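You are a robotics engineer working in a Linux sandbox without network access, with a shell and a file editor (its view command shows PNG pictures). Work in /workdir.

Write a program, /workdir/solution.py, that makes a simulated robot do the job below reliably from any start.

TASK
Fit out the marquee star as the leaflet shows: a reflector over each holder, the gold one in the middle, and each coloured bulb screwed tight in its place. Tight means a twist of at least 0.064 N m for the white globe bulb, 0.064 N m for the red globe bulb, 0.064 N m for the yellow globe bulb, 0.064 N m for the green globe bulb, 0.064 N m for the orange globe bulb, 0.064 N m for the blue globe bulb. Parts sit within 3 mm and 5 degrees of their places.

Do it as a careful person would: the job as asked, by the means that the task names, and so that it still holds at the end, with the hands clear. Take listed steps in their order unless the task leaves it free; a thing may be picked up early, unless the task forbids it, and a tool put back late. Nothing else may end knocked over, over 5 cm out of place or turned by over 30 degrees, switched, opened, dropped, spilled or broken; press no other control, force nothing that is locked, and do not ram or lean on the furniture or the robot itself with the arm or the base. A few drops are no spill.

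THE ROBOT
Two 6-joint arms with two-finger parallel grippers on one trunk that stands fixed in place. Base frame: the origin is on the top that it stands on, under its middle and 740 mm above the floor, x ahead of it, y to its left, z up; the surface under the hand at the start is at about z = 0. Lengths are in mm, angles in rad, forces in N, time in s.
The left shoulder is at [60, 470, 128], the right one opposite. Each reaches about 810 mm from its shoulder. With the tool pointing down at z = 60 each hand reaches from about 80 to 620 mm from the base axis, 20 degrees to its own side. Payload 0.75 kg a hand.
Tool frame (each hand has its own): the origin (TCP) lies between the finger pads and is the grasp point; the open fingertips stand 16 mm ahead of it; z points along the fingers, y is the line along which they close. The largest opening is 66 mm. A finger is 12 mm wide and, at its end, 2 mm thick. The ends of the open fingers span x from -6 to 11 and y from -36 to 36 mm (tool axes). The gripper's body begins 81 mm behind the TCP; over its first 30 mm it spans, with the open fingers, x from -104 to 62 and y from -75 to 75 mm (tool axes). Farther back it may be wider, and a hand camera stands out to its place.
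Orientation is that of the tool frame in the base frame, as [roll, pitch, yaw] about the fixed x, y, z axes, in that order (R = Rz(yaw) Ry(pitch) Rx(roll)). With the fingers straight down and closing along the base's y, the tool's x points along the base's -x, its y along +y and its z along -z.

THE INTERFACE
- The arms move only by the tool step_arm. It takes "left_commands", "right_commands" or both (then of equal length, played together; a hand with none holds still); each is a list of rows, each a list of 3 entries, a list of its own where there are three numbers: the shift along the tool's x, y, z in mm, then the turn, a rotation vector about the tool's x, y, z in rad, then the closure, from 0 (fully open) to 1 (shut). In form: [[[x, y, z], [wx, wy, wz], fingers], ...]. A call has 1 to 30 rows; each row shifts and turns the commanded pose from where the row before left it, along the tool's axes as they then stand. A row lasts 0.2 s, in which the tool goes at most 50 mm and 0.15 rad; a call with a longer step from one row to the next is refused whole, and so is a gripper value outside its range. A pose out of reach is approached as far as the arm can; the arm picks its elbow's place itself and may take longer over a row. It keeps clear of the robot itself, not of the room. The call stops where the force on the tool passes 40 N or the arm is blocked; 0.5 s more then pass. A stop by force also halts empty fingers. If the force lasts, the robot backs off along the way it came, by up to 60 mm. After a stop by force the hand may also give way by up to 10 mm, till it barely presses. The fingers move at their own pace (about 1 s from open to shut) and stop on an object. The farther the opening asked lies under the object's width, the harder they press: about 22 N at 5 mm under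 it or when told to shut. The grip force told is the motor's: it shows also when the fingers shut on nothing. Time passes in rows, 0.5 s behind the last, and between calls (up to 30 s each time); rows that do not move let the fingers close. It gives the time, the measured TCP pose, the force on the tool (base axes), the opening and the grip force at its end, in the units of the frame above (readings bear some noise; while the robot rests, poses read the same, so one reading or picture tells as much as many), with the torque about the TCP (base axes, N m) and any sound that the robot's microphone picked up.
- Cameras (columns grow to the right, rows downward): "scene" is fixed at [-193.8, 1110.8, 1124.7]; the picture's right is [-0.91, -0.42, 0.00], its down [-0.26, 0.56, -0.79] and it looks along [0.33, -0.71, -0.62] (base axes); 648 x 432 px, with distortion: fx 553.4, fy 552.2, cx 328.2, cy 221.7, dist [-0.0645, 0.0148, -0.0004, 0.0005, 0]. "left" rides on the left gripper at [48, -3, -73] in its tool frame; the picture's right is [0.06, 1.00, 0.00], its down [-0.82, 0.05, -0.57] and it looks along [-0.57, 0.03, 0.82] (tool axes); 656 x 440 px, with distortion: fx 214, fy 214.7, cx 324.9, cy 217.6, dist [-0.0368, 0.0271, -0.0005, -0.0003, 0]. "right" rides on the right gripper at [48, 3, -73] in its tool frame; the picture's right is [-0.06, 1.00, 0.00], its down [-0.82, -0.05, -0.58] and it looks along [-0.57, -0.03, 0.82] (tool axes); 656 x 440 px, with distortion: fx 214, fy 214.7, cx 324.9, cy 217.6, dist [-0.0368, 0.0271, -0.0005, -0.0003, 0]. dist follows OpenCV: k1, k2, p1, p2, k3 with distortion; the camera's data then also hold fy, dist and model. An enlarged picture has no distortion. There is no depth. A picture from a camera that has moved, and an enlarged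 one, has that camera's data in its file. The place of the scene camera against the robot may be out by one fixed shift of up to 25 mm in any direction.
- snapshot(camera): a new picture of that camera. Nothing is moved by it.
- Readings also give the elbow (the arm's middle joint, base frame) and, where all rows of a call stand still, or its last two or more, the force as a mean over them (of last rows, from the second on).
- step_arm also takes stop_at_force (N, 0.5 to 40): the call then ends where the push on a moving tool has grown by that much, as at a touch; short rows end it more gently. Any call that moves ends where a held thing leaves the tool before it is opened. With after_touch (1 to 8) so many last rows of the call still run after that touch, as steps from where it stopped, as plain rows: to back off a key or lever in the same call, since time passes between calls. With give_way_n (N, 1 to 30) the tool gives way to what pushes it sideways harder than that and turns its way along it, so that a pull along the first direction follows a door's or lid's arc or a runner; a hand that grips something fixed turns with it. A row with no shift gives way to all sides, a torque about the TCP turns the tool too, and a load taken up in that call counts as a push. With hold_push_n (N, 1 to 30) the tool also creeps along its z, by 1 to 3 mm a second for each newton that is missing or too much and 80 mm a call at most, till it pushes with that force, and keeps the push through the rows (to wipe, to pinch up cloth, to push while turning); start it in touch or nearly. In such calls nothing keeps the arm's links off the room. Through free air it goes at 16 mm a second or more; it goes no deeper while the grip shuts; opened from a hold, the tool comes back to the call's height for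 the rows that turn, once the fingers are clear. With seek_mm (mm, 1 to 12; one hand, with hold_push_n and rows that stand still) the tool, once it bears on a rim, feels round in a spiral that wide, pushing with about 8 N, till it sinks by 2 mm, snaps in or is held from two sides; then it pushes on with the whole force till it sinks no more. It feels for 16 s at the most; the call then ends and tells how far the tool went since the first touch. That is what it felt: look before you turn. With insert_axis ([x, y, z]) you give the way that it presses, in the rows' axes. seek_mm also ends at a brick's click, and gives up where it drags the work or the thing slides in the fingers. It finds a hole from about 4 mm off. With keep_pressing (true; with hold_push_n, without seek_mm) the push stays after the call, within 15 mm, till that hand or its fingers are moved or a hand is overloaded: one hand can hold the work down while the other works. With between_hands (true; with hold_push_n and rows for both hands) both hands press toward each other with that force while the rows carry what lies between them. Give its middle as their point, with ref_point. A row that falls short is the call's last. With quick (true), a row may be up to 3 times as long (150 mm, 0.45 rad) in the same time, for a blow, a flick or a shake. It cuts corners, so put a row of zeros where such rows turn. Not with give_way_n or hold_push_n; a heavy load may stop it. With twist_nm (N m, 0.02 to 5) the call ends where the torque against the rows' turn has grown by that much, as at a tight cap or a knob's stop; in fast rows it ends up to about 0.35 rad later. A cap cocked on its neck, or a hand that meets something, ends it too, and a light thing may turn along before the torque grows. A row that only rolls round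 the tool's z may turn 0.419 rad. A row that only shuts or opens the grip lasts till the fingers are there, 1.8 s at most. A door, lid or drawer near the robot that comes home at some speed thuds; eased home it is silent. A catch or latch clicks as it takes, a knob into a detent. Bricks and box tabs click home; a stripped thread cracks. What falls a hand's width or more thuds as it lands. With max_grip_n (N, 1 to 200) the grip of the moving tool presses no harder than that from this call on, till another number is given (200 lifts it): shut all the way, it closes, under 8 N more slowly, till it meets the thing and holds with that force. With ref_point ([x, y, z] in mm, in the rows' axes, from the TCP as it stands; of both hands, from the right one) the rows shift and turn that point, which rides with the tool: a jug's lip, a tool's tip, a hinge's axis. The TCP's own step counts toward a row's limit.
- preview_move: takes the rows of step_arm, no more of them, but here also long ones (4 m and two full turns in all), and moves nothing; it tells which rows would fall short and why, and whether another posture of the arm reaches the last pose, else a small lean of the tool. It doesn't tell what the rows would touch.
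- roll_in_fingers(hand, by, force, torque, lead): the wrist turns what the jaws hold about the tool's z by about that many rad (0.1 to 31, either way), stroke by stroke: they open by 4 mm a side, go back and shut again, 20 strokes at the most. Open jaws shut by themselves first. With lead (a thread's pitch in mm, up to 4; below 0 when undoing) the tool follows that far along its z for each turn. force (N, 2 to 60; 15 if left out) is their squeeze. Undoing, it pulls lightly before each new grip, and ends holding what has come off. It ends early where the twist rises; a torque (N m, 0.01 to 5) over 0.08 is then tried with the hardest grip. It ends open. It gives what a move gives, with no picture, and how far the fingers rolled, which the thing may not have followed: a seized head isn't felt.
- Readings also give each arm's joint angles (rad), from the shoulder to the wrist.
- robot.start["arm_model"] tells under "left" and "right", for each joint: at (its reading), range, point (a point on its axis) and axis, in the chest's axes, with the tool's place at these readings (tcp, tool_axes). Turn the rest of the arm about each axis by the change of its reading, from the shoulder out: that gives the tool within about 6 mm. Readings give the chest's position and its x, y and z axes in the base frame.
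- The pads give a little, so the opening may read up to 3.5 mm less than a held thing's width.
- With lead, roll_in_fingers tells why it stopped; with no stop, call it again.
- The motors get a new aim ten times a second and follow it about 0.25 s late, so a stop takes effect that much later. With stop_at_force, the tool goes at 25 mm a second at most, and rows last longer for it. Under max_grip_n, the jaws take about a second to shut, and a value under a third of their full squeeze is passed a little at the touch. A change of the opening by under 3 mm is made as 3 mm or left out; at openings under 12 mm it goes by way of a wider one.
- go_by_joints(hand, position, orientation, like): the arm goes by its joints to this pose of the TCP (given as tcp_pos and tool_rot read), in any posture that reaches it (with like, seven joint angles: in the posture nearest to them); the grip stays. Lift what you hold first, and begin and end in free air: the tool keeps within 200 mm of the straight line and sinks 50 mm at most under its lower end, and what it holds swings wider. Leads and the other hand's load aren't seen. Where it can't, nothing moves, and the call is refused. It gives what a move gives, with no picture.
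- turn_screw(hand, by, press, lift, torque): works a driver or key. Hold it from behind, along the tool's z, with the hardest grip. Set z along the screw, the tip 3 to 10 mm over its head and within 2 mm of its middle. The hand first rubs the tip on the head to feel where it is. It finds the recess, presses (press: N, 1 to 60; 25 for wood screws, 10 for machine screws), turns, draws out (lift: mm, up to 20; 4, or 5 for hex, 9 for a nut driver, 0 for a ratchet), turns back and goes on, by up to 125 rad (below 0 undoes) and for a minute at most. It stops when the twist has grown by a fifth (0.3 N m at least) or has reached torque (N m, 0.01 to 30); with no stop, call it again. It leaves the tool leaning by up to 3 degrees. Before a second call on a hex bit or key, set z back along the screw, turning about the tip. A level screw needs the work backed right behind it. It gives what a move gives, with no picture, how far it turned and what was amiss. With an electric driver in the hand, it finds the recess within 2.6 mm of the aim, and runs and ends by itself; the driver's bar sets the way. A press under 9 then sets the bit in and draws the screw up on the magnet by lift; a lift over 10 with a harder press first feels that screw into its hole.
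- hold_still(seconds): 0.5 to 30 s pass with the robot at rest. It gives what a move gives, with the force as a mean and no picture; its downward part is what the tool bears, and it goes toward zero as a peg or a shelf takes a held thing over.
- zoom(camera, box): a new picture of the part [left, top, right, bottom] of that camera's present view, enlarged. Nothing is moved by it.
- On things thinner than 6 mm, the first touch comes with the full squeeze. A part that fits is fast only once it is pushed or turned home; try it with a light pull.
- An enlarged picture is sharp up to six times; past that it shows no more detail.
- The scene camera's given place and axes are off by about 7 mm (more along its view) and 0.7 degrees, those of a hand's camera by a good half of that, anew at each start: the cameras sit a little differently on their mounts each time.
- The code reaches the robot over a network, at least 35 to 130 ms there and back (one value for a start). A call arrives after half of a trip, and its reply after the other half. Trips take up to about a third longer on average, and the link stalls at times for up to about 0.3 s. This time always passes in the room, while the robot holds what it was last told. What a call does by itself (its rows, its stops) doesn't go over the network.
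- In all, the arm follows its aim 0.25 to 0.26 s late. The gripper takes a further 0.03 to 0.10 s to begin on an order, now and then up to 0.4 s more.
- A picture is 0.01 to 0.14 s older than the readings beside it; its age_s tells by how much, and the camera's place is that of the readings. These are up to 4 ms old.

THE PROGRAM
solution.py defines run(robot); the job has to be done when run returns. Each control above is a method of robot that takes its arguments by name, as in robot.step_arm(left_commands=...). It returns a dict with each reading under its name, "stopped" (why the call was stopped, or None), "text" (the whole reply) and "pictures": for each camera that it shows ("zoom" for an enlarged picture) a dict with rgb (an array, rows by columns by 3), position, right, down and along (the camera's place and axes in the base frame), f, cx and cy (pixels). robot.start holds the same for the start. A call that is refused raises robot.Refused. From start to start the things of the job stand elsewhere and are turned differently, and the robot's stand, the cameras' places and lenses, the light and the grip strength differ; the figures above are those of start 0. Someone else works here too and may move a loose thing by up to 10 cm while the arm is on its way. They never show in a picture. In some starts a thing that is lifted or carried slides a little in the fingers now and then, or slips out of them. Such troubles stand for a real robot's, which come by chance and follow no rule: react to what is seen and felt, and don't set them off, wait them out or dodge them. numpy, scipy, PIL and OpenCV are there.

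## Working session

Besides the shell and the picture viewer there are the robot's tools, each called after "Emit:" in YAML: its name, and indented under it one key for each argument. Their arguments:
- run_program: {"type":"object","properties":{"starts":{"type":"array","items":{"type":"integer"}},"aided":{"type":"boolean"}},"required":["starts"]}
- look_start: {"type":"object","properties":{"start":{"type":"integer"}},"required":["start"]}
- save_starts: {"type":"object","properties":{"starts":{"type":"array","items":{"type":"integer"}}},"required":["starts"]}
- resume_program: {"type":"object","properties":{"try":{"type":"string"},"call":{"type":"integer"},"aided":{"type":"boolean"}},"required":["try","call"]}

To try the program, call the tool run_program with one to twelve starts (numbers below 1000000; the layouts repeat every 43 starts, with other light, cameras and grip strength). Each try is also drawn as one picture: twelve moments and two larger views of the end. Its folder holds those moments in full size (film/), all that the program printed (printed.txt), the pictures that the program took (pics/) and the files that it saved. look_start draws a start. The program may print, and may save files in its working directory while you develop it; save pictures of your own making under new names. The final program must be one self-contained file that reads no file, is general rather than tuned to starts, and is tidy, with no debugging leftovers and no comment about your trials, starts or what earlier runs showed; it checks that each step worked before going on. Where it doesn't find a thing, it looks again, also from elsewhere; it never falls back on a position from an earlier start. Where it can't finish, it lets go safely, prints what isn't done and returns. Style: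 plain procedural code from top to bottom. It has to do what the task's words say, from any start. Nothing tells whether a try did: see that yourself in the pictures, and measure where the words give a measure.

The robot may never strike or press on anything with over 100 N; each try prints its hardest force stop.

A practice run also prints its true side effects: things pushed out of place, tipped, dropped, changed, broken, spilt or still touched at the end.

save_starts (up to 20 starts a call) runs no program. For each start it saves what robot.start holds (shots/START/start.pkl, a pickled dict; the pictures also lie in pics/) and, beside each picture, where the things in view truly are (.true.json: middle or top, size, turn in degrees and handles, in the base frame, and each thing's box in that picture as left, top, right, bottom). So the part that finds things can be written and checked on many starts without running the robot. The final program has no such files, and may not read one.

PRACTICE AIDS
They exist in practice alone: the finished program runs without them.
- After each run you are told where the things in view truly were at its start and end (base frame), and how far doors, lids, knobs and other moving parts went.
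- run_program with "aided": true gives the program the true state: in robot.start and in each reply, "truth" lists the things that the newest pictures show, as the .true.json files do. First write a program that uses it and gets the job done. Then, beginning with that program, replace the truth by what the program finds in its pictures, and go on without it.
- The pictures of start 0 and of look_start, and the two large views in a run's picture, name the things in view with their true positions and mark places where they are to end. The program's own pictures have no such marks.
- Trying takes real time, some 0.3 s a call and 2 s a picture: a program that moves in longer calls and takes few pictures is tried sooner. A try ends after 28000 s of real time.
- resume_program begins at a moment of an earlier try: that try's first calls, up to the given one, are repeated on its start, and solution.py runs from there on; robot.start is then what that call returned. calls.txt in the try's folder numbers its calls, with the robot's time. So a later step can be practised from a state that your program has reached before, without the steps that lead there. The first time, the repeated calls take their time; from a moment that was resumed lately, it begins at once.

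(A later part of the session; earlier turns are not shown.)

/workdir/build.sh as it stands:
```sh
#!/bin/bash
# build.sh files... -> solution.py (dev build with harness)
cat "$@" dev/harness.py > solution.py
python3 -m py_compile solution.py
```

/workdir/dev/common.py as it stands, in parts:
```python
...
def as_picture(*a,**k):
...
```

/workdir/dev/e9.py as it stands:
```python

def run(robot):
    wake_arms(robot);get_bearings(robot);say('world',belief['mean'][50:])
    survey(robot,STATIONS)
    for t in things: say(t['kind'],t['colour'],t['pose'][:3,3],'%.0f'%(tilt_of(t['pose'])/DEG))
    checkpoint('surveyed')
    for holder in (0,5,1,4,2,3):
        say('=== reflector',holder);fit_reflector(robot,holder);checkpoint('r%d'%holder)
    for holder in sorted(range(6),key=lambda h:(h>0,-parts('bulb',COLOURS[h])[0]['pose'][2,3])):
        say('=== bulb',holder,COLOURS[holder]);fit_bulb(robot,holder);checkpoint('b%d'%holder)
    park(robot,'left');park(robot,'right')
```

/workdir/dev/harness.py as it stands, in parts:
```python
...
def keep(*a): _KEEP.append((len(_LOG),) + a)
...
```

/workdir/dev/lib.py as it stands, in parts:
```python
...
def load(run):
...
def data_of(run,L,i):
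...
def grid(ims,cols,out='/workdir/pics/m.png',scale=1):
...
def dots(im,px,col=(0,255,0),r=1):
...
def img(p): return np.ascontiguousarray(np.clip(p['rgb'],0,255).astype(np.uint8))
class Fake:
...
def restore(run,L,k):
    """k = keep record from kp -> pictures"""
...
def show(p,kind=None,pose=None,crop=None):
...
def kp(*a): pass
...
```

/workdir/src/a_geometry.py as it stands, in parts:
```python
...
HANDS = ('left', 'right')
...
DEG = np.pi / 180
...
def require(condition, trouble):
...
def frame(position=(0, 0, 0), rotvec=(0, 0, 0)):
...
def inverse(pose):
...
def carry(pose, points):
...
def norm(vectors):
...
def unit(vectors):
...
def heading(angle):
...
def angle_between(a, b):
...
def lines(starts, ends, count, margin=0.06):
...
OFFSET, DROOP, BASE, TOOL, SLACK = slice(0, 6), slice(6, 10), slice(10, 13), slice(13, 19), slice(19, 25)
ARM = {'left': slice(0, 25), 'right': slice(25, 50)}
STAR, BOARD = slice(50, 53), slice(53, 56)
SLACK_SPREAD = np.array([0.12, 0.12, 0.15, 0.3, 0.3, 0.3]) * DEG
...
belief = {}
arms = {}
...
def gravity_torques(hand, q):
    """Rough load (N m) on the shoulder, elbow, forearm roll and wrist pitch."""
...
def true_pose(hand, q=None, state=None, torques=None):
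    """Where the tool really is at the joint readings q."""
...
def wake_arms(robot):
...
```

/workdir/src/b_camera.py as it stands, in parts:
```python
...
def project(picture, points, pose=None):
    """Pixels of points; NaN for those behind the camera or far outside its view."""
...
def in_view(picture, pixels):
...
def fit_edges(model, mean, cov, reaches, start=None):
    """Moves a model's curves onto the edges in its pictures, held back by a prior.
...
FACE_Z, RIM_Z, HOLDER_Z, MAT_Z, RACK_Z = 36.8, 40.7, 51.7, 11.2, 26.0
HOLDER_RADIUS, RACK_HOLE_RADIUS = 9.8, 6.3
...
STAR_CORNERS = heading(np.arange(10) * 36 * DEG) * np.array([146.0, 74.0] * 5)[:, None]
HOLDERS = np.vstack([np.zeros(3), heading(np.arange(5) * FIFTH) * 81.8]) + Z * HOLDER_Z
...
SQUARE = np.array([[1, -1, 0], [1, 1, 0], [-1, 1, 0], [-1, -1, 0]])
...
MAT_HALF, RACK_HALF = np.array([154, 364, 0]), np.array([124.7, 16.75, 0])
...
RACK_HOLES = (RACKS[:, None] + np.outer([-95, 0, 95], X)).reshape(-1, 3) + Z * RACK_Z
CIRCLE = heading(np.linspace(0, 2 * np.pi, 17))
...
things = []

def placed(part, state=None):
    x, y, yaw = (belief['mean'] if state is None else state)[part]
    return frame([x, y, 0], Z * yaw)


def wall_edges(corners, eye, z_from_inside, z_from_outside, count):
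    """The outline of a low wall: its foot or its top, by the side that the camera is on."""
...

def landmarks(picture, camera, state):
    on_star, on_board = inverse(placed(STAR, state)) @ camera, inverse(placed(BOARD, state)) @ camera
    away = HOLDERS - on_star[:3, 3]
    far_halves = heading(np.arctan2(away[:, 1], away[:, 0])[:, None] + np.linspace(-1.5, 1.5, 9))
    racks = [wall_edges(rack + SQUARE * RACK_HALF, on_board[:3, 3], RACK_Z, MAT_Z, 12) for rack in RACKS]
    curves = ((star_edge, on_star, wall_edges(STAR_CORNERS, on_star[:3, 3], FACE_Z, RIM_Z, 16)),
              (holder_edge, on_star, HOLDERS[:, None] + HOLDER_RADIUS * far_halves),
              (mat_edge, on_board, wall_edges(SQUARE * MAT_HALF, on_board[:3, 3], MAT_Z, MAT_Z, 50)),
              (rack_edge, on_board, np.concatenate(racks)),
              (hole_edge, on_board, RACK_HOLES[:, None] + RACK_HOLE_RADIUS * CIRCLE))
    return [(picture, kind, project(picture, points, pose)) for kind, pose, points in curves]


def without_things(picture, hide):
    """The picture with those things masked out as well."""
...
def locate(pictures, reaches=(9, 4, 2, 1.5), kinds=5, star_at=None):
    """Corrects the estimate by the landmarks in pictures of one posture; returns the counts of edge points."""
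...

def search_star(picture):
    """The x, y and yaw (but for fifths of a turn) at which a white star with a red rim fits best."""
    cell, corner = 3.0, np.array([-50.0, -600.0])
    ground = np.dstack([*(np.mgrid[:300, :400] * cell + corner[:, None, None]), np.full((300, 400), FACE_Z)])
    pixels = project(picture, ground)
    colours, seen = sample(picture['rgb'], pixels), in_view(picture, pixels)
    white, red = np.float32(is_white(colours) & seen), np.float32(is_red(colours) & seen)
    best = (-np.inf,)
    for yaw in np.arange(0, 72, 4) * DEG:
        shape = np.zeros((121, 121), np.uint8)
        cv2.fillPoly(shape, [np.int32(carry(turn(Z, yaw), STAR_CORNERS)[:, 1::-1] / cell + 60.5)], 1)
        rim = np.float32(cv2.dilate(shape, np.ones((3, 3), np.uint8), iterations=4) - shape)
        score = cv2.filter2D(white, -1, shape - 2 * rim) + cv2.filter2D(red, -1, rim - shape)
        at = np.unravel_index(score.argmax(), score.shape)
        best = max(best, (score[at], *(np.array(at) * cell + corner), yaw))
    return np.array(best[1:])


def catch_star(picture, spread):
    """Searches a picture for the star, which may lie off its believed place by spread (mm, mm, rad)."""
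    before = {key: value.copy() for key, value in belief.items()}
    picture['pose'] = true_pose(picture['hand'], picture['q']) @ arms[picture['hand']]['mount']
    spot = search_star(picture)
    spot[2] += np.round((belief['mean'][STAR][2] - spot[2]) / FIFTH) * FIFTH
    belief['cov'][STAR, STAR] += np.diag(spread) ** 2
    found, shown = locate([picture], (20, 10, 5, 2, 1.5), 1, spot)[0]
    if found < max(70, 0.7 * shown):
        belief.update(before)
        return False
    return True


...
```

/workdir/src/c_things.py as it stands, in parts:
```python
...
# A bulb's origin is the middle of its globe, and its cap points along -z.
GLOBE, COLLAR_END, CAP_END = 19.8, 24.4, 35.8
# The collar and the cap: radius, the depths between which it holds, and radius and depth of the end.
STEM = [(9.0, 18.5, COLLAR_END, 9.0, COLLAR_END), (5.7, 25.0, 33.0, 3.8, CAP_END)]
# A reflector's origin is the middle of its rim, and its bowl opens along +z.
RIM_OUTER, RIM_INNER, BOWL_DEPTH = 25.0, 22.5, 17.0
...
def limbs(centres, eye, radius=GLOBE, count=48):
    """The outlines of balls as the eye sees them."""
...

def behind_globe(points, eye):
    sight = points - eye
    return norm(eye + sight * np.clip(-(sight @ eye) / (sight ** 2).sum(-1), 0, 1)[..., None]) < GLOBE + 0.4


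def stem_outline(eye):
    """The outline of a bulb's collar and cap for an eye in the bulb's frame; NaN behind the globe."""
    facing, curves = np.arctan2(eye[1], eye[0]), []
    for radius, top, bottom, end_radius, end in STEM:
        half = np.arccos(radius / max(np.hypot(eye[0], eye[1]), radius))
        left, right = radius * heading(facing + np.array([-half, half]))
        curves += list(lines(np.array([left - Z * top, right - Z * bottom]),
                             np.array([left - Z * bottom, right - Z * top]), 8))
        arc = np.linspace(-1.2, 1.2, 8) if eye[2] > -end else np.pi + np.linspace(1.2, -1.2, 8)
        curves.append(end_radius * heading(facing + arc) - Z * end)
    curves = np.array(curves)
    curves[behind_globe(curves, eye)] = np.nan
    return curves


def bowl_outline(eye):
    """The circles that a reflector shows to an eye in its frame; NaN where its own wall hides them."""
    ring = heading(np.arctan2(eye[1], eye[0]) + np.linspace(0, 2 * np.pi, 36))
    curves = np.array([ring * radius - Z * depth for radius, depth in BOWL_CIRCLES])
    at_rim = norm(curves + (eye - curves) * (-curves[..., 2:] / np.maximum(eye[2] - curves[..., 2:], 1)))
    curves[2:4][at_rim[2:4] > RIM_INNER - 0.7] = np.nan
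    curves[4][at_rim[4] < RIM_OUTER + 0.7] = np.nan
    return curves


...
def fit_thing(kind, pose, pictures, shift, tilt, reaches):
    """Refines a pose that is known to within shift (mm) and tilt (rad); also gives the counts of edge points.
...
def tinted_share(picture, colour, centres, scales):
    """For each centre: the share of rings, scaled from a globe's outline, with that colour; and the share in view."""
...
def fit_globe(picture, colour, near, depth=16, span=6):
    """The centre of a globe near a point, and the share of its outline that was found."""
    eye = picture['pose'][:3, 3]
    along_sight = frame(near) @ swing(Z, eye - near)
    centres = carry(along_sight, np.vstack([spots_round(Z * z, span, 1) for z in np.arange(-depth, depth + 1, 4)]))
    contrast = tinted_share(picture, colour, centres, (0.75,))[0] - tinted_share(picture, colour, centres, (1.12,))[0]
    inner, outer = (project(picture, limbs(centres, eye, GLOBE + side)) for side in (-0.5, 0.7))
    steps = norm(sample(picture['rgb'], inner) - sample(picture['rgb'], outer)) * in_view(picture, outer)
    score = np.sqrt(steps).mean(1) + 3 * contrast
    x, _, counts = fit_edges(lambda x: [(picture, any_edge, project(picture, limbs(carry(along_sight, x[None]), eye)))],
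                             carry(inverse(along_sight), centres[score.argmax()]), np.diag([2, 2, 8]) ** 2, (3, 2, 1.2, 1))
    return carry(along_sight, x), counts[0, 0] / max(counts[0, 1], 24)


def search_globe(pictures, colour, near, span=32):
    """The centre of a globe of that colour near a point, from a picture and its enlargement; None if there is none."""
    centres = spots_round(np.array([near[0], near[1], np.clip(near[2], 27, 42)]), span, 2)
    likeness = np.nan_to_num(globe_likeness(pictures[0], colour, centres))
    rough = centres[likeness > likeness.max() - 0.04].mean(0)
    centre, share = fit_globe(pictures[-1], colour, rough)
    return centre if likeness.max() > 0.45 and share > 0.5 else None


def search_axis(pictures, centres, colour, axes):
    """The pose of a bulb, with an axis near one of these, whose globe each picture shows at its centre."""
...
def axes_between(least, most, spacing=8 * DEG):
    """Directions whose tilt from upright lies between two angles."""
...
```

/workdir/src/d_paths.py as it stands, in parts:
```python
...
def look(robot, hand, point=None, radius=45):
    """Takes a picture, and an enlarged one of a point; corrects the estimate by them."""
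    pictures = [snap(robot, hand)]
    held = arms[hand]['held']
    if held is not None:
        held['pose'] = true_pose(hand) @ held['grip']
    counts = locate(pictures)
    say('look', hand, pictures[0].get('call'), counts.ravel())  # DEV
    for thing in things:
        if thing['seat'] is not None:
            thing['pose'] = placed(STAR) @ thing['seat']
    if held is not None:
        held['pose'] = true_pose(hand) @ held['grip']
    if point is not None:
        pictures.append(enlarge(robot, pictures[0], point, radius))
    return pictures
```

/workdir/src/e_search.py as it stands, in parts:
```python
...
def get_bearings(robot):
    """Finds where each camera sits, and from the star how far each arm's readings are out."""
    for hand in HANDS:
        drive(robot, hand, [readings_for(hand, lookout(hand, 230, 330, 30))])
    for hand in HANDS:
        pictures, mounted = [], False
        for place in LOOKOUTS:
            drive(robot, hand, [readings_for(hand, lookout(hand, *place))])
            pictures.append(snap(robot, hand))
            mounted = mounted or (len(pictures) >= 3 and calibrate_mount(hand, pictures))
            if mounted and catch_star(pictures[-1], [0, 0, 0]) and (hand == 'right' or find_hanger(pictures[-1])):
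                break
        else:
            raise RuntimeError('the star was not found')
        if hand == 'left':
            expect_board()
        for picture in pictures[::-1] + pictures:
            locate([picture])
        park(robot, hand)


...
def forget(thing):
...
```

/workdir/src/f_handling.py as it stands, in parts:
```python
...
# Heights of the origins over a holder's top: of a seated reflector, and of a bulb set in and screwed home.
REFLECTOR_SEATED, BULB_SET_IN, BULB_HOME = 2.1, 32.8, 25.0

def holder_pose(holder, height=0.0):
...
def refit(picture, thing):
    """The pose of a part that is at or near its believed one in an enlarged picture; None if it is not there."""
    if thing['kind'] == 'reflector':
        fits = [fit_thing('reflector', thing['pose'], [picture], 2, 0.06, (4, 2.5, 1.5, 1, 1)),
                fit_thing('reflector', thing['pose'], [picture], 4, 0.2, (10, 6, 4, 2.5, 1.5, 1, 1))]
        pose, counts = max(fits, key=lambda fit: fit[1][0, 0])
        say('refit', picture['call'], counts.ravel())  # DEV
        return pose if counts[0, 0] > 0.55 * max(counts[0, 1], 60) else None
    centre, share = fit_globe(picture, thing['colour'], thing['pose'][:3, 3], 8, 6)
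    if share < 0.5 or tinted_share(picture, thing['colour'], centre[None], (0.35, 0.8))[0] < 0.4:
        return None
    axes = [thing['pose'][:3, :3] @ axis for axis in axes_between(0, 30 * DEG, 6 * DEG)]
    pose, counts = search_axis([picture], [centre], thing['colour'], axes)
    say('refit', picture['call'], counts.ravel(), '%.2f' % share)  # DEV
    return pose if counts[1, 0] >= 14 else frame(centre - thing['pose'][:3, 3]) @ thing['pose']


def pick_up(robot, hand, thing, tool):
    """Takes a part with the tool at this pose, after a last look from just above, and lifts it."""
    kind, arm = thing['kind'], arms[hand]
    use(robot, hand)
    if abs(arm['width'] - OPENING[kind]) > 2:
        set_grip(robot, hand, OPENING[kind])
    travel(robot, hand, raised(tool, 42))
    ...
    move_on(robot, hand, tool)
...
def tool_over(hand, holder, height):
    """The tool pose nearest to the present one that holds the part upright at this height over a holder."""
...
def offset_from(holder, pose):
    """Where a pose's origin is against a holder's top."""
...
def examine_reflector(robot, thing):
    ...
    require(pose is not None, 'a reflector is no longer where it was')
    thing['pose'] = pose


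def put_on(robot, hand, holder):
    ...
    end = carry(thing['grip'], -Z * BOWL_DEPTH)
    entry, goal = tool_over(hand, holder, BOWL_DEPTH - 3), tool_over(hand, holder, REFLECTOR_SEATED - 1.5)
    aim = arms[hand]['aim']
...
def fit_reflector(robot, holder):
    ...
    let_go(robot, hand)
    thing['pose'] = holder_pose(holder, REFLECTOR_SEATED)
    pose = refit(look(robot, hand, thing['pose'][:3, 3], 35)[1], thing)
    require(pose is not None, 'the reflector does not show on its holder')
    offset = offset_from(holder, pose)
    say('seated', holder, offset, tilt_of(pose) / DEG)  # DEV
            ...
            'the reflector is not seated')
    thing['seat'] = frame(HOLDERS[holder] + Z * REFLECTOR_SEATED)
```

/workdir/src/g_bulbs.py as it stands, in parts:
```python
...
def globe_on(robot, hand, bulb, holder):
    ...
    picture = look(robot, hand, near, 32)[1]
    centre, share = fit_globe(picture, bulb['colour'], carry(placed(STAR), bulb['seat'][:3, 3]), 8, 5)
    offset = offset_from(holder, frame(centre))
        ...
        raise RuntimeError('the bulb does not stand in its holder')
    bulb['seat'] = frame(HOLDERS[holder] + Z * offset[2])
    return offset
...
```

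View /workdir/pics/m.png

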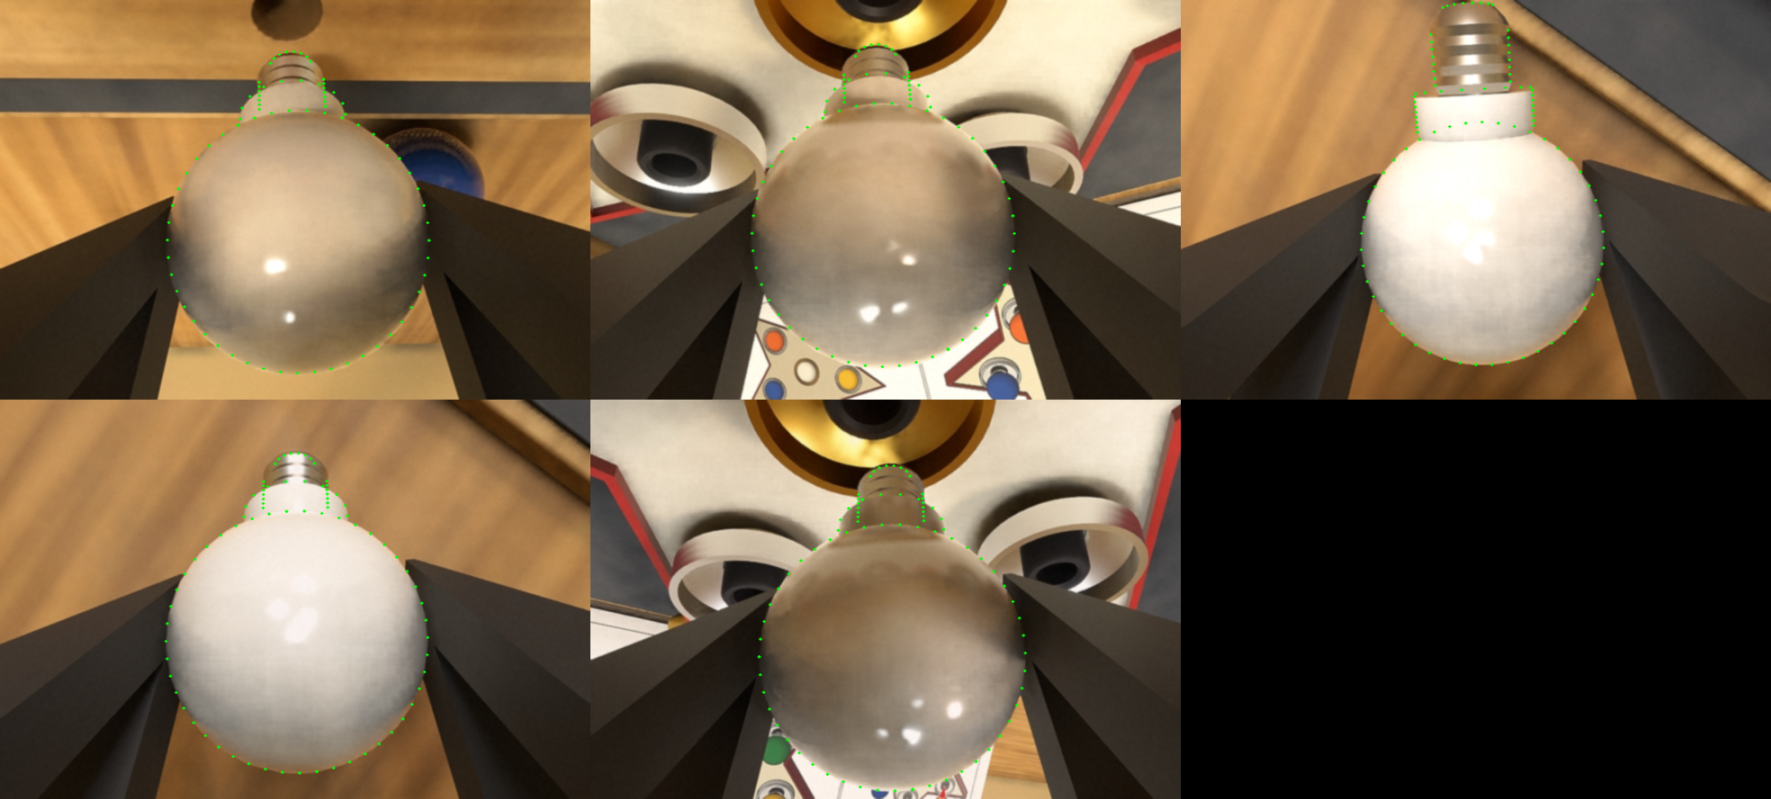

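```bash
cd /workdir; python3 - <<'EOF'
import re
def sub(f,a,b):
    s=open(f).read();assert s.count(a)==1,(f,a,s.count(a));open(f,'w').write(s.replace(a,b))
f='src/c_things.py'
sub(f,'''# The collar and the cap: radius, the depths between which it holds, and radius and depth of the end.
STEM = [(9.0, 18.5, COLLAR_END, 9.0, COLLAR_END), (5.7, 25.0, 33.0, 3.8, CAP_END)]
''','''# The collar and the cap, each as the radii and depths of the circles that bound it.
COLLAR, CAP = np.array([[9.0, 18.5], [9.0, COLLAR_END]]), np.array([[5.75, 25.0], [5.75, 33.0], [3.8, CAP_END]])
''')
s=open(f).read();a=s.index('def behind_globe');b=s.index('def bowl_outline')
s=s[:a]+'''def behind_globe(points, eye):
    sight = points - eye
    return norm(eye + sight * np.clip(-(sight @ eye) / (sight ** 2).sum(-1), 0, 1)[..., None]) < GLOBE + 0.4


def behind_collar(points, eye):
    crossing = points + (eye - points) * (-COLLAR_END - points[..., 2:]) / np.maximum(eye[2] - points[..., 2:], 1e-3)
    return (points[..., 2] < -COLLAR_END - 0.1) & (norm(crossing[..., :2]) < COLLAR[0, 0] + 0.3)


def stem_outline(eye):
    """The outline of a bulb's collar and cap for an eye in the bulb's frame; NaN where the bulb hides it."""
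    facing, curves = np.arctan2(eye[1], eye[0]), []
    for circles in (COLLAR, CAP):
        (radius, top), (_, bottom) = circles[:2]
        half = np.arccos(radius / max(np.hypot(eye[0], eye[1]), radius))
        left, right = radius * heading(facing + np.array([-half, half]))
        curves += list(lines(np.array([left - Z * top, right - Z * bottom]),
                             np.array([left - Z * bottom, right - Z * top]), 9))
        side, round_end = heading(facing + np.pi / 2), np.linspace(-1.25, 1.25, 9)[:, None]
        outwards = np.sin(round_end) * side + np.cos(round_end) * unit(np.cross(side, eye + Z * bottom))
        farthest = circles[(norm(outwards[:, :2])[:, None] * circles[:, 0] - outwards[:, 2:] * circles[:, 1]).argmax(1)]
        curves.append(unit(outwards * [1, 1, 0]) * farthest[:, :1] - Z * farthest[:, 1:])
    curves = np.array(curves)
    curves[behind_globe(curves, eye) | behind_collar(curves, eye)] = np.nan
    return curves


'''+s[b:]
open(f,'w').write(s)
sub(f,'''    x, _, counts = fit_edges(lambda x: [(picture, any_edge, project(picture, limbs(carry(along_sight, x[None]), eye)))],
                             carry(inverse(along_sight), centres[score.argmax()]), np.diag([2, 2, 8]) ** 2, (3, 2, 1.2, 1))
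    return''','''    fits = [fit_edges(lambda x: [(picture, any_edge, project(picture, limbs(carry(along_sight, x[None]), eye)))],
                      carry(inverse(along_sight), start), np.diag([2, 2, 8]) ** 2, (3, 2, 1.2, 1))
            for start in (near, centres[score.argmax()])]
    x, _, counts = max(fits, key=lambda fit: fit[2][0, 0])
    return''')
f='src/b_camera.py'
sub(f,'''def landmarks(picture, camera, state):
    on_star''','''def landmarks(picture, over_reflectors, camera, state):
    """The edges of the star and the board in a masked picture, and those that show over the seated reflectors."""
    on_star''')
sub(f,'np.linspace(-1.5, 1.5, 9))','np.linspace(-1.6, 1.6, 13))')
sub(f,'''    curves = ((star_edge, on_star, wall_edges(STAR_CORNERS, on_star[:3, 3], FACE_Z, RIM_Z, 16)),
              (holder_edge, on_star, HOLDERS[:, None] + HOLDER_RADIUS * far_halves),
              (mat_edge, on_board, wall_edges(SQUARE * MAT_HALF, on_board[:3, 3], MAT_Z, MAT_Z, 50)),
              (rack_edge, on_board, np.concatenate(racks)),
              (hole_edge, on_board, RACK_HOLES[:, None] + RACK_HOLE_RADIUS * CIRCLE))
    return [(picture, kind, project(picture, points, pose)) for kind, pose, points in curves]
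''','''    rims = [carry(thing['seat'], CIRCLE * radius) for thing in things if is_seated(thing) for radius in (RIM_OUTER, RIM_INNER)]
    curves = ((picture, star_edge, on_star, wall_edges(STAR_CORNERS, on_star[:3, 3], FACE_Z, RIM_Z, 16)),
              (over_reflectors, holder_edge, on_star, HOLDERS[:, None] + HOLDER_RADIUS * far_halves),
              (picture, mat_edge, on_board, wall_edges(SQUARE * MAT_HALF, on_board[:3, 3], MAT_Z, MAT_Z, 50)),
              (picture, rack_edge, on_board, np.concatenate(racks)),
              (picture, hole_edge, on_board, RACK_HOLES[:, None] + RACK_HOLE_RADIUS * CIRCLE),
              (over_reflectors, any_edge, on_star, np.reshape(rims, (-1, len(CIRCLE), 3))))
    return [(shown, kind, project(shown, points, pose)) for shown, kind, pose, points in curves]
''')
sub(f,'''def placed(part''','''def is_seated(thing):
    return thing['kind'] == 'reflector' and thing['seat'] is not None


def placed(part''')
EOF
grep -n "def locate" -A32 src/b_camera.py | head -5
```

```text
274:def locate(pictures, reaches=(9, 4, 2, 1.5), kinds=5, star_at=None):
275-    """Corrects the estimate by the landmarks in pictures of one posture; returns the counts of edge points."""
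276-    hand, q = pictures[0]['hand'], pictures[0]['q']
277-    torques = gravity_torques(hand, q)
278-    cov = belief['cov'].copy()
```

```bash
cd /workdir; cat > ed.py <<'EOF'
def sub(f,a,b):
    f='/workdir/src/'+f if '/' not in f else f
    s=open(f).read();assert s.count(a)==1,(f,a,s.count(a));open(f,'w').write(s.replace(a,b))
def between(f,a,b,new):
    f='/workdir/src/'+f if '/' not in f else f
    s=open(f).read();assert s.count(a)==1,(f,a,s.count(a));i=s.index(a);j=s.index(b,i+1) if b else len(s);open(f,'w').write(s[:i]+new+s[j:])
EOF
python3 - <<'EOF'
from ed import *
between('b_camera.py','def locate(','def search_star','''def locate(picture, reaches=(9, 4), kinds=6, star_at=None):
    """Corrects the estimate by the landmarks in a picture; returns the counts of edge points."""
    hand, q = picture['hand'], picture['q']
    torques = gravity_torques(hand, q)
    cov = belief['cov'].copy()
    cov[ARM[hand], ARM[hand]][SLACK, SLACK] += np.diag(SLACK_SPREAD ** 2) * 0.2
    cov[STAR, STAR] += np.diag([0.1, 0.1, 0.0005]) ** 2
    free = np.r_[ARM[hand], STAR, BOARD]
    prior = cov[np.ix_(free, free)]
    masked = without_things(picture, things), without_things(picture, [thing for thing in things if not is_seated(thing)])

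    def model(x):
        state = belief['mean'].copy()
        state[free] = x
        return landmarks(*masked, true_pose(hand, q, state, torques) @ arms[hand]['mount'], state)[:kinds]

    start = belief['mean'].copy()
    if star_at is not None:
        start[STAR] = star_at
    rough = fit_edges(lambda x: model(x)[:5], belief['mean'][free], prior, reaches, start[free])[0]
    x, posterior, counts = fit_edges(model, belief['mean'][free], prior, (2, 1.5), rough)
    gain = np.linalg.solve(prior, cov[free]).T
    belief['mean'] = belief['mean'] + gain @ (x - belief['mean'][free])
    cov -= gain @ (prior - posterior) @ gain.T
    belief['cov'] = (cov + cov.T) / 2
    picture['pose'] = true_pose(hand, q) @ arms[hand]['mount']
    return counts


''')
sub('b_camera.py','locate([picture], (20, 10, 5, 2, 1.5), 1, spot)[0]','locate(picture, (20, 10, 5), 1, spot)[0]')
sub('e_search.py','locate([picture])','locate(picture)')
sub('d_paths.py','''    counts = locate(pictures)
''','''    kl(pictures[0])  # DEV
    counts = locate(pictures[0])
''')
between('f_handling.py',"    centre, share = fit_globe(picture, thing['colour'], thing['pose'][:3, 3], 8, 6)",'def pick_up','''    centre = find_globe(picture, thing['colour'], thing['pose'][:3, 3])
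    if centre is None:
        return None
    kept = frame(centre - thing['pose'][:3, 3]) @ thing['pose']
    pose, counts = fit_thing('bulb', kept, [picture], 1, 0.05, (2, 1.2, 1))
    say('refit', picture['call'], counts.ravel())  # DEV
    if counts[1, 0] < 0.6 * counts[1, 1]:
        axes = [kept[:3, :3] @ axis for axis in axes_between(0, 36 * DEG, 6 * DEG)]
        turned, more = search_axis([picture], [centre], thing['colour'], axes)
        say('searched', more.ravel(), 'turned by %.1f' % (angle_between(turned[:3, 2], kept[:3, 2]) / DEG))  # DEV
        if more[1, 0] - 0.3 * more[1, 1] > counts[1, 0] - 0.3 * counts[1, 1] + 3:
            pose, counts = turned, more
    return pose if counts[1, 0] >= 10 else kept


''')
sub('c_things.py','def search_globe','''def find_globe(picture, colour, near):
    """The centre of a globe that is at or close to a point; None if it is not there."""
    centre, share = fit_globe(picture, colour, near, 8, 6)
    tinted = tinted_share(picture, colour, centre[None], (0.35, 0.8))[0] > 0.4
    return centre if share > (0.5 if tinted else 0.7) else None


def search_globe''')
between('g_bulbs.py',"    centre, share = fit_globe(picture, bulb['colour'], carry(placed(STAR)","    bulb['seat'] = frame(HOLDERS[holder] + Z * offset[2])",'''    centre = find_globe(picture, bulb['colour'], bulb['pose'][:3, 3])
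    offset = Z * np.inf if centre is None else offset_from(holder, frame(centre))
    kp('on', [picture], bulb['colour'], centre); say('globe on', picture['call'], offset)  # DEV
    if not (norm(offset[:2]) < 4.5 and offset[2] < CAP_END):
        bulb['seat'] = None
        raise RuntimeError('the bulb does not stand in its holder')
''')
sub('g_bulbs.py',"offset = Z * np.inf if","offset = np.full(3, np.inf) if")
sub('f_handling.py','''    thing['pose'] = holder_pose(holder, REFLECTOR_SEATED)
    pose = refit(look(robot, hand, thing['pose'][:3, 3], 35)[1], thing)
''','''    thing['pose'] = holder_pose(holder, REFLECTOR_SEATED)
    forget(thing)
    pose = refit(look(robot, hand, thing['pose'][:3, 3], 35)[1], thing)
''')
sub('f_handling.py','''    thing['pose'] = pose
    require(norm(offset[:2]) < 2.5''','''    things.append(dict(thing, pose=pose))
    require(norm(offset[:2]) < 2.5''')
sub('f_handling.py',"""    thing['seat'] = frame(HOLDERS[holder] + Z * REFLECTOR_SEATED)""","""    things[-1]['seat'] = frame(carry(inverse(placed(STAR)), pose[:3, 3]))""")
sub('f_handling.py',"REFLECTOR_SEATED, BULB_SET_IN, BULB_HOME = 2.1,","REFLECTOR_SEATED, BULB_SET_IN, BULB_HOME = 1.5,")
sub('f_handling.py',"tool_over(hand, holder, REFLECTOR_SEATED - 1.5)","tool_over(hand, holder, REFLECTOR_SEATED - 1)")
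EOF
cat >> dev/common.py <<'EOF'
import copy as _copy
def kl(p): keep('look',[{k:v for k,v in p.items() if k in('hand','q','width','zoom','f','centre','dist','pose','call')}],{h:arms[h]['mount'] for h in HANDS},belief['mean'].copy(),belief['cov'].copy(),_copy.deepcopy(things))
EOF
cat >> dev/lib.py <<'EOF'
def kl(*a): pass
def restore_look(run,L,K,call):
    k=[k for k in K if k[1]=='look' and k[2][0]['call']==call][0]
    p=restore(run,L,k)[0];belief['cov']=k[5].copy();things[:]=k[6];return p
def show_marks(p):
    im=img(p);m=without_things(p,things),without_things(p,[t for t in things if not is_seated(t)])
    for sh,kind,px in landmarks(*m,p['pose'],belief['mean']):
        px=px.reshape(-1,2)
        if len(px): dots(im,px[in_view(sh,px)],r=.6)
    return im
EOF
cat > t31.py <<'EOF'
exec(open('dev/lib.py').read())
say=print
ims=[]
for r,i in (('019_start17',232),('019_start5',258)):
    run,st,L,K=load(r);wake_arms(Fake(st))
    held=[k for k in K if k[1]=='held' and k[5]=='bulb']
    for k in held:
        p=restore(run,L,k)[0];pose=refit(p,dict(kind='bulb',colour='white',pose=k[7]));ims.append(show(p,'bulb',pose));print(carry(inverse(p['pose']),[pose[:3,3],carry(pose,-Z*CAP_END)]).ravel())
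    arms['right']['width']=p['width']
    p2=as_picture(data_of(run,L,i),'right');p2['zoom']=p2['f'][0]/214;p2=as_picture(data_of(run,L,i),'right',p2['zoom']);p2['pose']=p['pose'];p2['call']=i
    pose=refit(p2,dict(kind='bulb',colour='white',pose=pose));print(carry(inverse(p['pose']),[pose[:3,3],carry(pose,-Z*CAP_END)]).ravel())
    ims.append(show(p2,'bulb',pose))
grid([i[:220,170:490] for i in ims],3,scale=1.8)
EOF
python3 t31.py
```

```text
refit 229 [31 35 13 20]
[  1.34  -8.65  89.54  -0.02 -41.52 103.66]
refit 232 [25 35 13 20]
[  1.32  -8.53  89.11   0.33 -41.39 103.27]
refit 234 [24 31 31 53]
searched [24 31 31 53] turned by 0.3
[ -1.65  -3.32  82.37  -3.62 -37.33  71.39]
refit 255 [32 33 11 20]
searched [32 33 14 22] turned by 1.5
[ -1.66  -4.25  81.49  -2.35 -37.    95.93]
refit 258 [25 33 13 20]
[ -1.67  -4.32  81.58  -2.42 -37.    96.17]
```

View /workdir/pics/m.png

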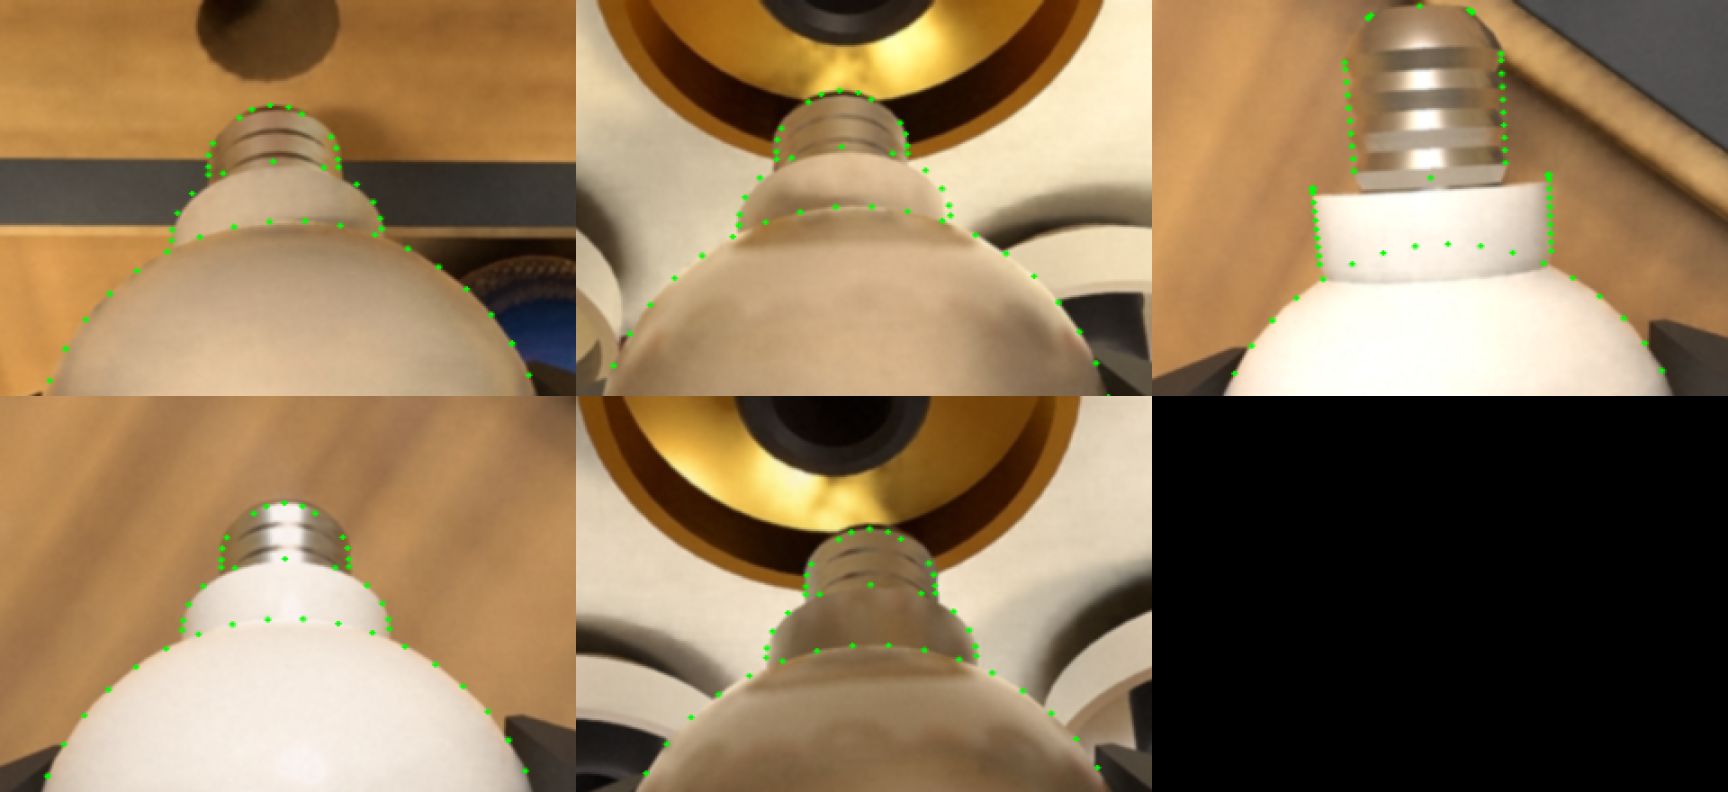

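```bash
cd /workdir; python3 - <<'EOF'
from ed import *
sub('c_things.py','GLOBE, COLLAR_END, CAP_END = 19.8, 24.4, 35.8','GLOBE, COLLAR_END, CAP_END = 19.8, 23.9, 35.8')
sub('c_things.py','np.array([[5.75, 25.0], [5.75, 33.0], [3.8, CAP_END]])','np.array([[5.85, 24.5], [5.85, 33.0], [4.0, CAP_END]])')
EOF
python3 t31.py; ./build.sh src/*.py dev/common.py dev/e9.py
```

```text
refit 229 [31 35 19 20]
[  1.35  -8.65  89.54   0.09 -41.51 103.7 ]
refit 232 [25 34 19 20]
[  1.33  -8.51  89.12   0.18 -41.31 103.42]
refit 234 [24 31 39 53]
[ -1.65  -3.33  82.33  -3.62 -37.36  71.39]
refit 255 [32 33 20 22]
[ -1.67  -4.25  81.45  -2.34 -37.2   95.44]
refit 258 [26 33 18 22]
[ -1.69  -4.31  81.55  -2.34 -37.22  95.63]
```

Emit:
run_program:
  starts: [17,5,14]

```text
start 17: the program ran to its end; ended at 590 s after 536 calls; force stops 0; side effects: none; picture: runs/020_start17/film.png
truly, at the start (base frame, mm): gold reflector middle [374.0, 273.0, 20.0], turned -90.0 degrees; silver reflector middle [469.0, 273.0, 20.0], turned -90.0 degrees; silver reflector middle [279.0, 168.0, 20.0], turned -90.0 degrees; silver reflector middle [374.0, 168.0, 20.0], turned -90.0 degrees; silver reflector middle [495.0, 154.0, 20.0], turned 7.0 degrees; silver reflector middle [279.0, 273.0, 20.0], turned -90.0 degrees; white globe bulb middle [374.0, -367.0, 42.0], turned -90.0 degrees; red globe bulb middle [374.0, -262.0, 42.0], turned -90.0 degrees; yellow globe bulb middle [469.0, -367.0, 42.0], turned -90.0 degrees; green globe bulb middle [469.0, -262.0, 42.0], turned -90.0 degrees; orange globe bulb middle [279.0, -262.0, 42.0], turned -90.0 degrees; blue globe bulb middle [409.0, -439.0, 19.0], turned -92.0 degrees; marquee star middle [376.0, -47.0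, 32.0], turned -90.0 degrees; black project board middle [374.0, -47.0, 13.0], turned -90.0 degrees; marquee star leaflet middle [648.0, -86.0, 133.0], turned -91.0 degrees
truly, at the end (base frame, mm): gold reflector middle [351.0, -47.0, 45.0], turned -149.0 degrees; silver reflector middle [285.0, -95.0, 45.0], turned -105.0 degrees; silver reflector middle [378.0, 30.0, 45.0], turned -137.0 degrees; silver reflector middle [376.0, -126.0, 45.0], turned 116.0 degrees; silver reflector middle [434.0, -48.0, 45.0], turned 6.0 degrees; silver reflector middle [286.0, 1.0, 45.0], turned -102.0 degrees; white globe bulb middle [352.0, -48.0, 68.0], turned -81.0 degrees; red globe bulb middle [434.0, -49.0, 68.0], turned -113.0 degrees; yellow globe bulb middle [378.0, 30.0, 68.0], turned -85.0 degrees; green globe bulb middle [469.0, -262.0, 42.0], turned -90.0 degrees; orange globe bulb middle [279.0, -262.0, 42.0], turned -90.0 degrees; blue globe bulb middle [409.0, -439.0, 19.0], turned -92.0 degrees; marquee star middle [376.0, -48.0, 32.0], turned -90.0 degrees; black project board middle [374.0, -47.0, 13.0], turned -90.0 degrees; marquee star leaflet middle [648.0, -86.0, 133.0], turned -91.0 degrees
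CRASH ^^^^^^^^^^^^^^^^^
  File "solution.py", line 1670, in screw_in
    require(bulb.get('tight'), 'the bulb did not get tight')
    ~~~~~~~^^^^^^^^^^^^^^^^^^^^^^^^^^^^^^^^^^^^^^^^^^^^^^^^^
  File "solution.py", line 14, in require
    raise RuntimeError(trouble)
RuntimeError: the bulb did not get tight

start 5: the program ran to its end; ended at 118 s after 103 calls; force stops 0; side effects: star cup1 is still touched; star cup1 does not stay where it was left; picture: runs/020_start5/film.png
truly, at the start (base frame, mm): gold reflector middle [374.0, 273.0, 20.0], turned -90.0 degrees; silver reflector middle [540.0, 308.0, 17.0], turned -84.0 degrees; silver reflector middle [216.0, 268.0, 20.0], turned -1.0 degrees; silver reflector middle [374.0, 168.0, 20.0], turned -90.0 degrees; silver reflector middle [469.0, 168.0, 20.0], turned -90.0 degrees; silver reflector middle [279.0, 273.0, 20.0], turned -90.0 degrees; white globe bulb middle [438.0, -442.0, 20.0], turned 126.0 degrees; red globe bulb middle [360.0, -201.0, 35.0], turned 102.0 degrees; yellow globe bulb middle [512.0, -300.0, 31.0], turned -179.0 degrees; green globe bulb middle [469.0, -262.0, 42.0], turned -90.0 degrees; orange globe bulb middle [279.0, -262.0, 42.0], turned -90.0 degrees; blue globe bulb middle [277.0, -464.0, 20.0], turned -111.0 degrees; marquee star middle [376.0, -47.0, 32.0], turned -90.0 degrees; black project board middle [374.0, -47.0, 13.0], turned -90.0 degrees; marquee star leaflet middle [644.0, -47.0, 133.0], turned -90.0 degrees; blue t-shirt middle [353.0, 485.0, 46.0], its own corners (two of the hem, then the upper outer ends) [[310.0, 386.0, 2.0], [328.0, 418.0, 1.0], [392.0, 388.0, 30.0], [378.0, 389.0, 4.0]], the middle of its top edge [374.0, 543.0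, 79.0], 12% lying open
truly, at the end (base frame, mm): gold reflector middle [352.0, -47.0, 45.0], turned -139.0 degrees; silver reflector middle [378.0, -126.0, 50.0], turned -145.0 degrees; silver reflector middle [216.0, 268.0, 20.0], turned -1.0 degrees; silver reflector middle [374.0, 168.0, 20.0], turned -90.0 degrees; silver reflector middle [469.0, 168.0, 20.0], turned -90.0 degrees; silver reflector middle [279.0, 273.0, 20.0], turned -90.0 degrees; white globe bulb middle [438.0, -442.0, 20.0], turned 126.0 degrees; red globe bulb middle [360.0, -201.0, 35.0], turned 102.0 degrees; yellow globe bulb middle [512.0, -300.0, 31.0], turned -179.0 degrees; green globe bulb middle [469.0, -262.0, 42.0], turned -90.0 degrees; orange globe bulb middle [279.0, -262.0, 42.0], turned -90.0 degrees; blue globe bulb middle [277.0, -464.0, 20.0], turned -111.0 degrees; black project board middle [374.0, -47.0, 13.0], turned -90.0 degrees; marquee star middle [376.0, -47.0, 32.0], turned -90.0 degrees; marquee star leaflet middle [644.0, -47.0, 133.0], turned -90.0 degrees
CRASH py", line 1284, in measure_held
    require(pose is not None, 'the part does not show in the fingers')
    ~~~~~~~^^^^^^^^^^^^^^^^^^^^^^^^^^^^^^^^^^^^^^^^^^^^^^^^^^^^^^^^^^^
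  File "solution.py", line 14, in require
    raise RuntimeError(trouble)
RuntimeError: the part does not show in the fingers

start 14: the program ran to its end; ended at 200 s after 193 calls; force stops 0; side effects: none; picture: runs/020_start14/film.png
truly, at the start (base frame, mm): gold reflector middle [203.0, 304.0, 15.0], turned -46.0 degrees; silver reflector middle [542.0, 254.0, 16.0], turned -104.0 degrees; silver reflector middle [290.0, 147.0, 20.0], turned -80.0 degrees; silver reflector middle [379.0, 155.0, 20.0], turned -6.0 degrees; silver reflector middle [469.0, 168.0, 20.0], turned -90.0 degrees; silver reflector middle [279.0, 273.0, 20.0], turned -90.0 degrees; white globe bulb middle [374.0, -367.0, 42.0], turned -90.0 degrees; red globe bulb middle [374.0, -262.0, 42.0], turned -90.0 degrees; yellow globe bulb middle [527.0, -402.0, 31.0], turned -113.0 degrees; green globe bulb middle [534.0, -212.0, 31.0], turned 57.0 degrees; orange globe bulb middle [279.0, -262.0, 42.0], turned -90.0 degrees; blue globe bulb middle [365.0, -462.0, 20.0], turned -28.0 degrees; marquee star middle [376.0, -47.0, 32.0], turned -90.0 degrees; black project board middle [374.0, -47.0, 13.0], turned -90.0 degrees; marquee star leaflet middle [648.0, -65.0, 133.0], turned -90.0 degrees; blue t-shirt middle [353.0, 485.0, 46.0], its own corners (two of the hem, then the upper outer ends) [[310.0, 386.0, 2.0], [328.0, 418.0, 1.0], [392.0, 388.0, 30.0], [378.0, 389.0, 4.0]], the middle of its top edge [374.0, 543.0, 79.0], 12% lying open
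truly, at the end (base frame, mm): gold reflector middle [352.0, -47.0, 45.0], turned 68.0 degrees; silver reflector middle [542.0, 254.0, 16.0], turned -104.0 degrees; silver reflector middle [433.0, -47.0, 45.0], turned 35.0 degrees; silver reflector middle [378.0, -125.0, 45.0], turned 90.0 degrees; silver reflector middle [286.0, -95.0, 45.0], turned -103.0 degrees; silver reflector middle [378.0, 32.0, 45.0], turned 125.0 degrees; white globe bulb middle [374.0, -367.0, 42.0], turned -90.0 degrees; red globe bulb middle [374.0, -262.0, 42.0], turned -90.0 degrees; yellow globe bulb middle [527.0, -402.0, 31.0], turned -113.0 degrees; green globe bulb middle [534.0, -212.0, 31.0], turned 57.0 degrees; orange globe bulb middle [279.0, -262.0, 42.0], turned -90.0 degrees; blue globe bulb middle [365.0, -462.0, 20.0], turned -28.0 degrees; marquee star middle [376.0, -47.0, 32.0], turned -90.0 degrees; black project board middle [374.0, -47.0, 13.0], turned -90.0 degrees; marquee star leaflet middle [648.0, -65.0, 133.0], turned -90.0 degrees
CRASH         ~~~~~~~~~~~~~^^^^^^^^^^^^^^
  File "solution.py", line 1449, in fit_reflector
    require(hand, 'a reflector is out of reach')
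    ~~~~~~~^^^^^^^^^^^^^^^^^^^^^^^^^^^^^^^^^^^^^
  File "solution.py", line 14, in require
    raise RuntimeError(trouble)
RuntimeError: a reflector is out of reach
```

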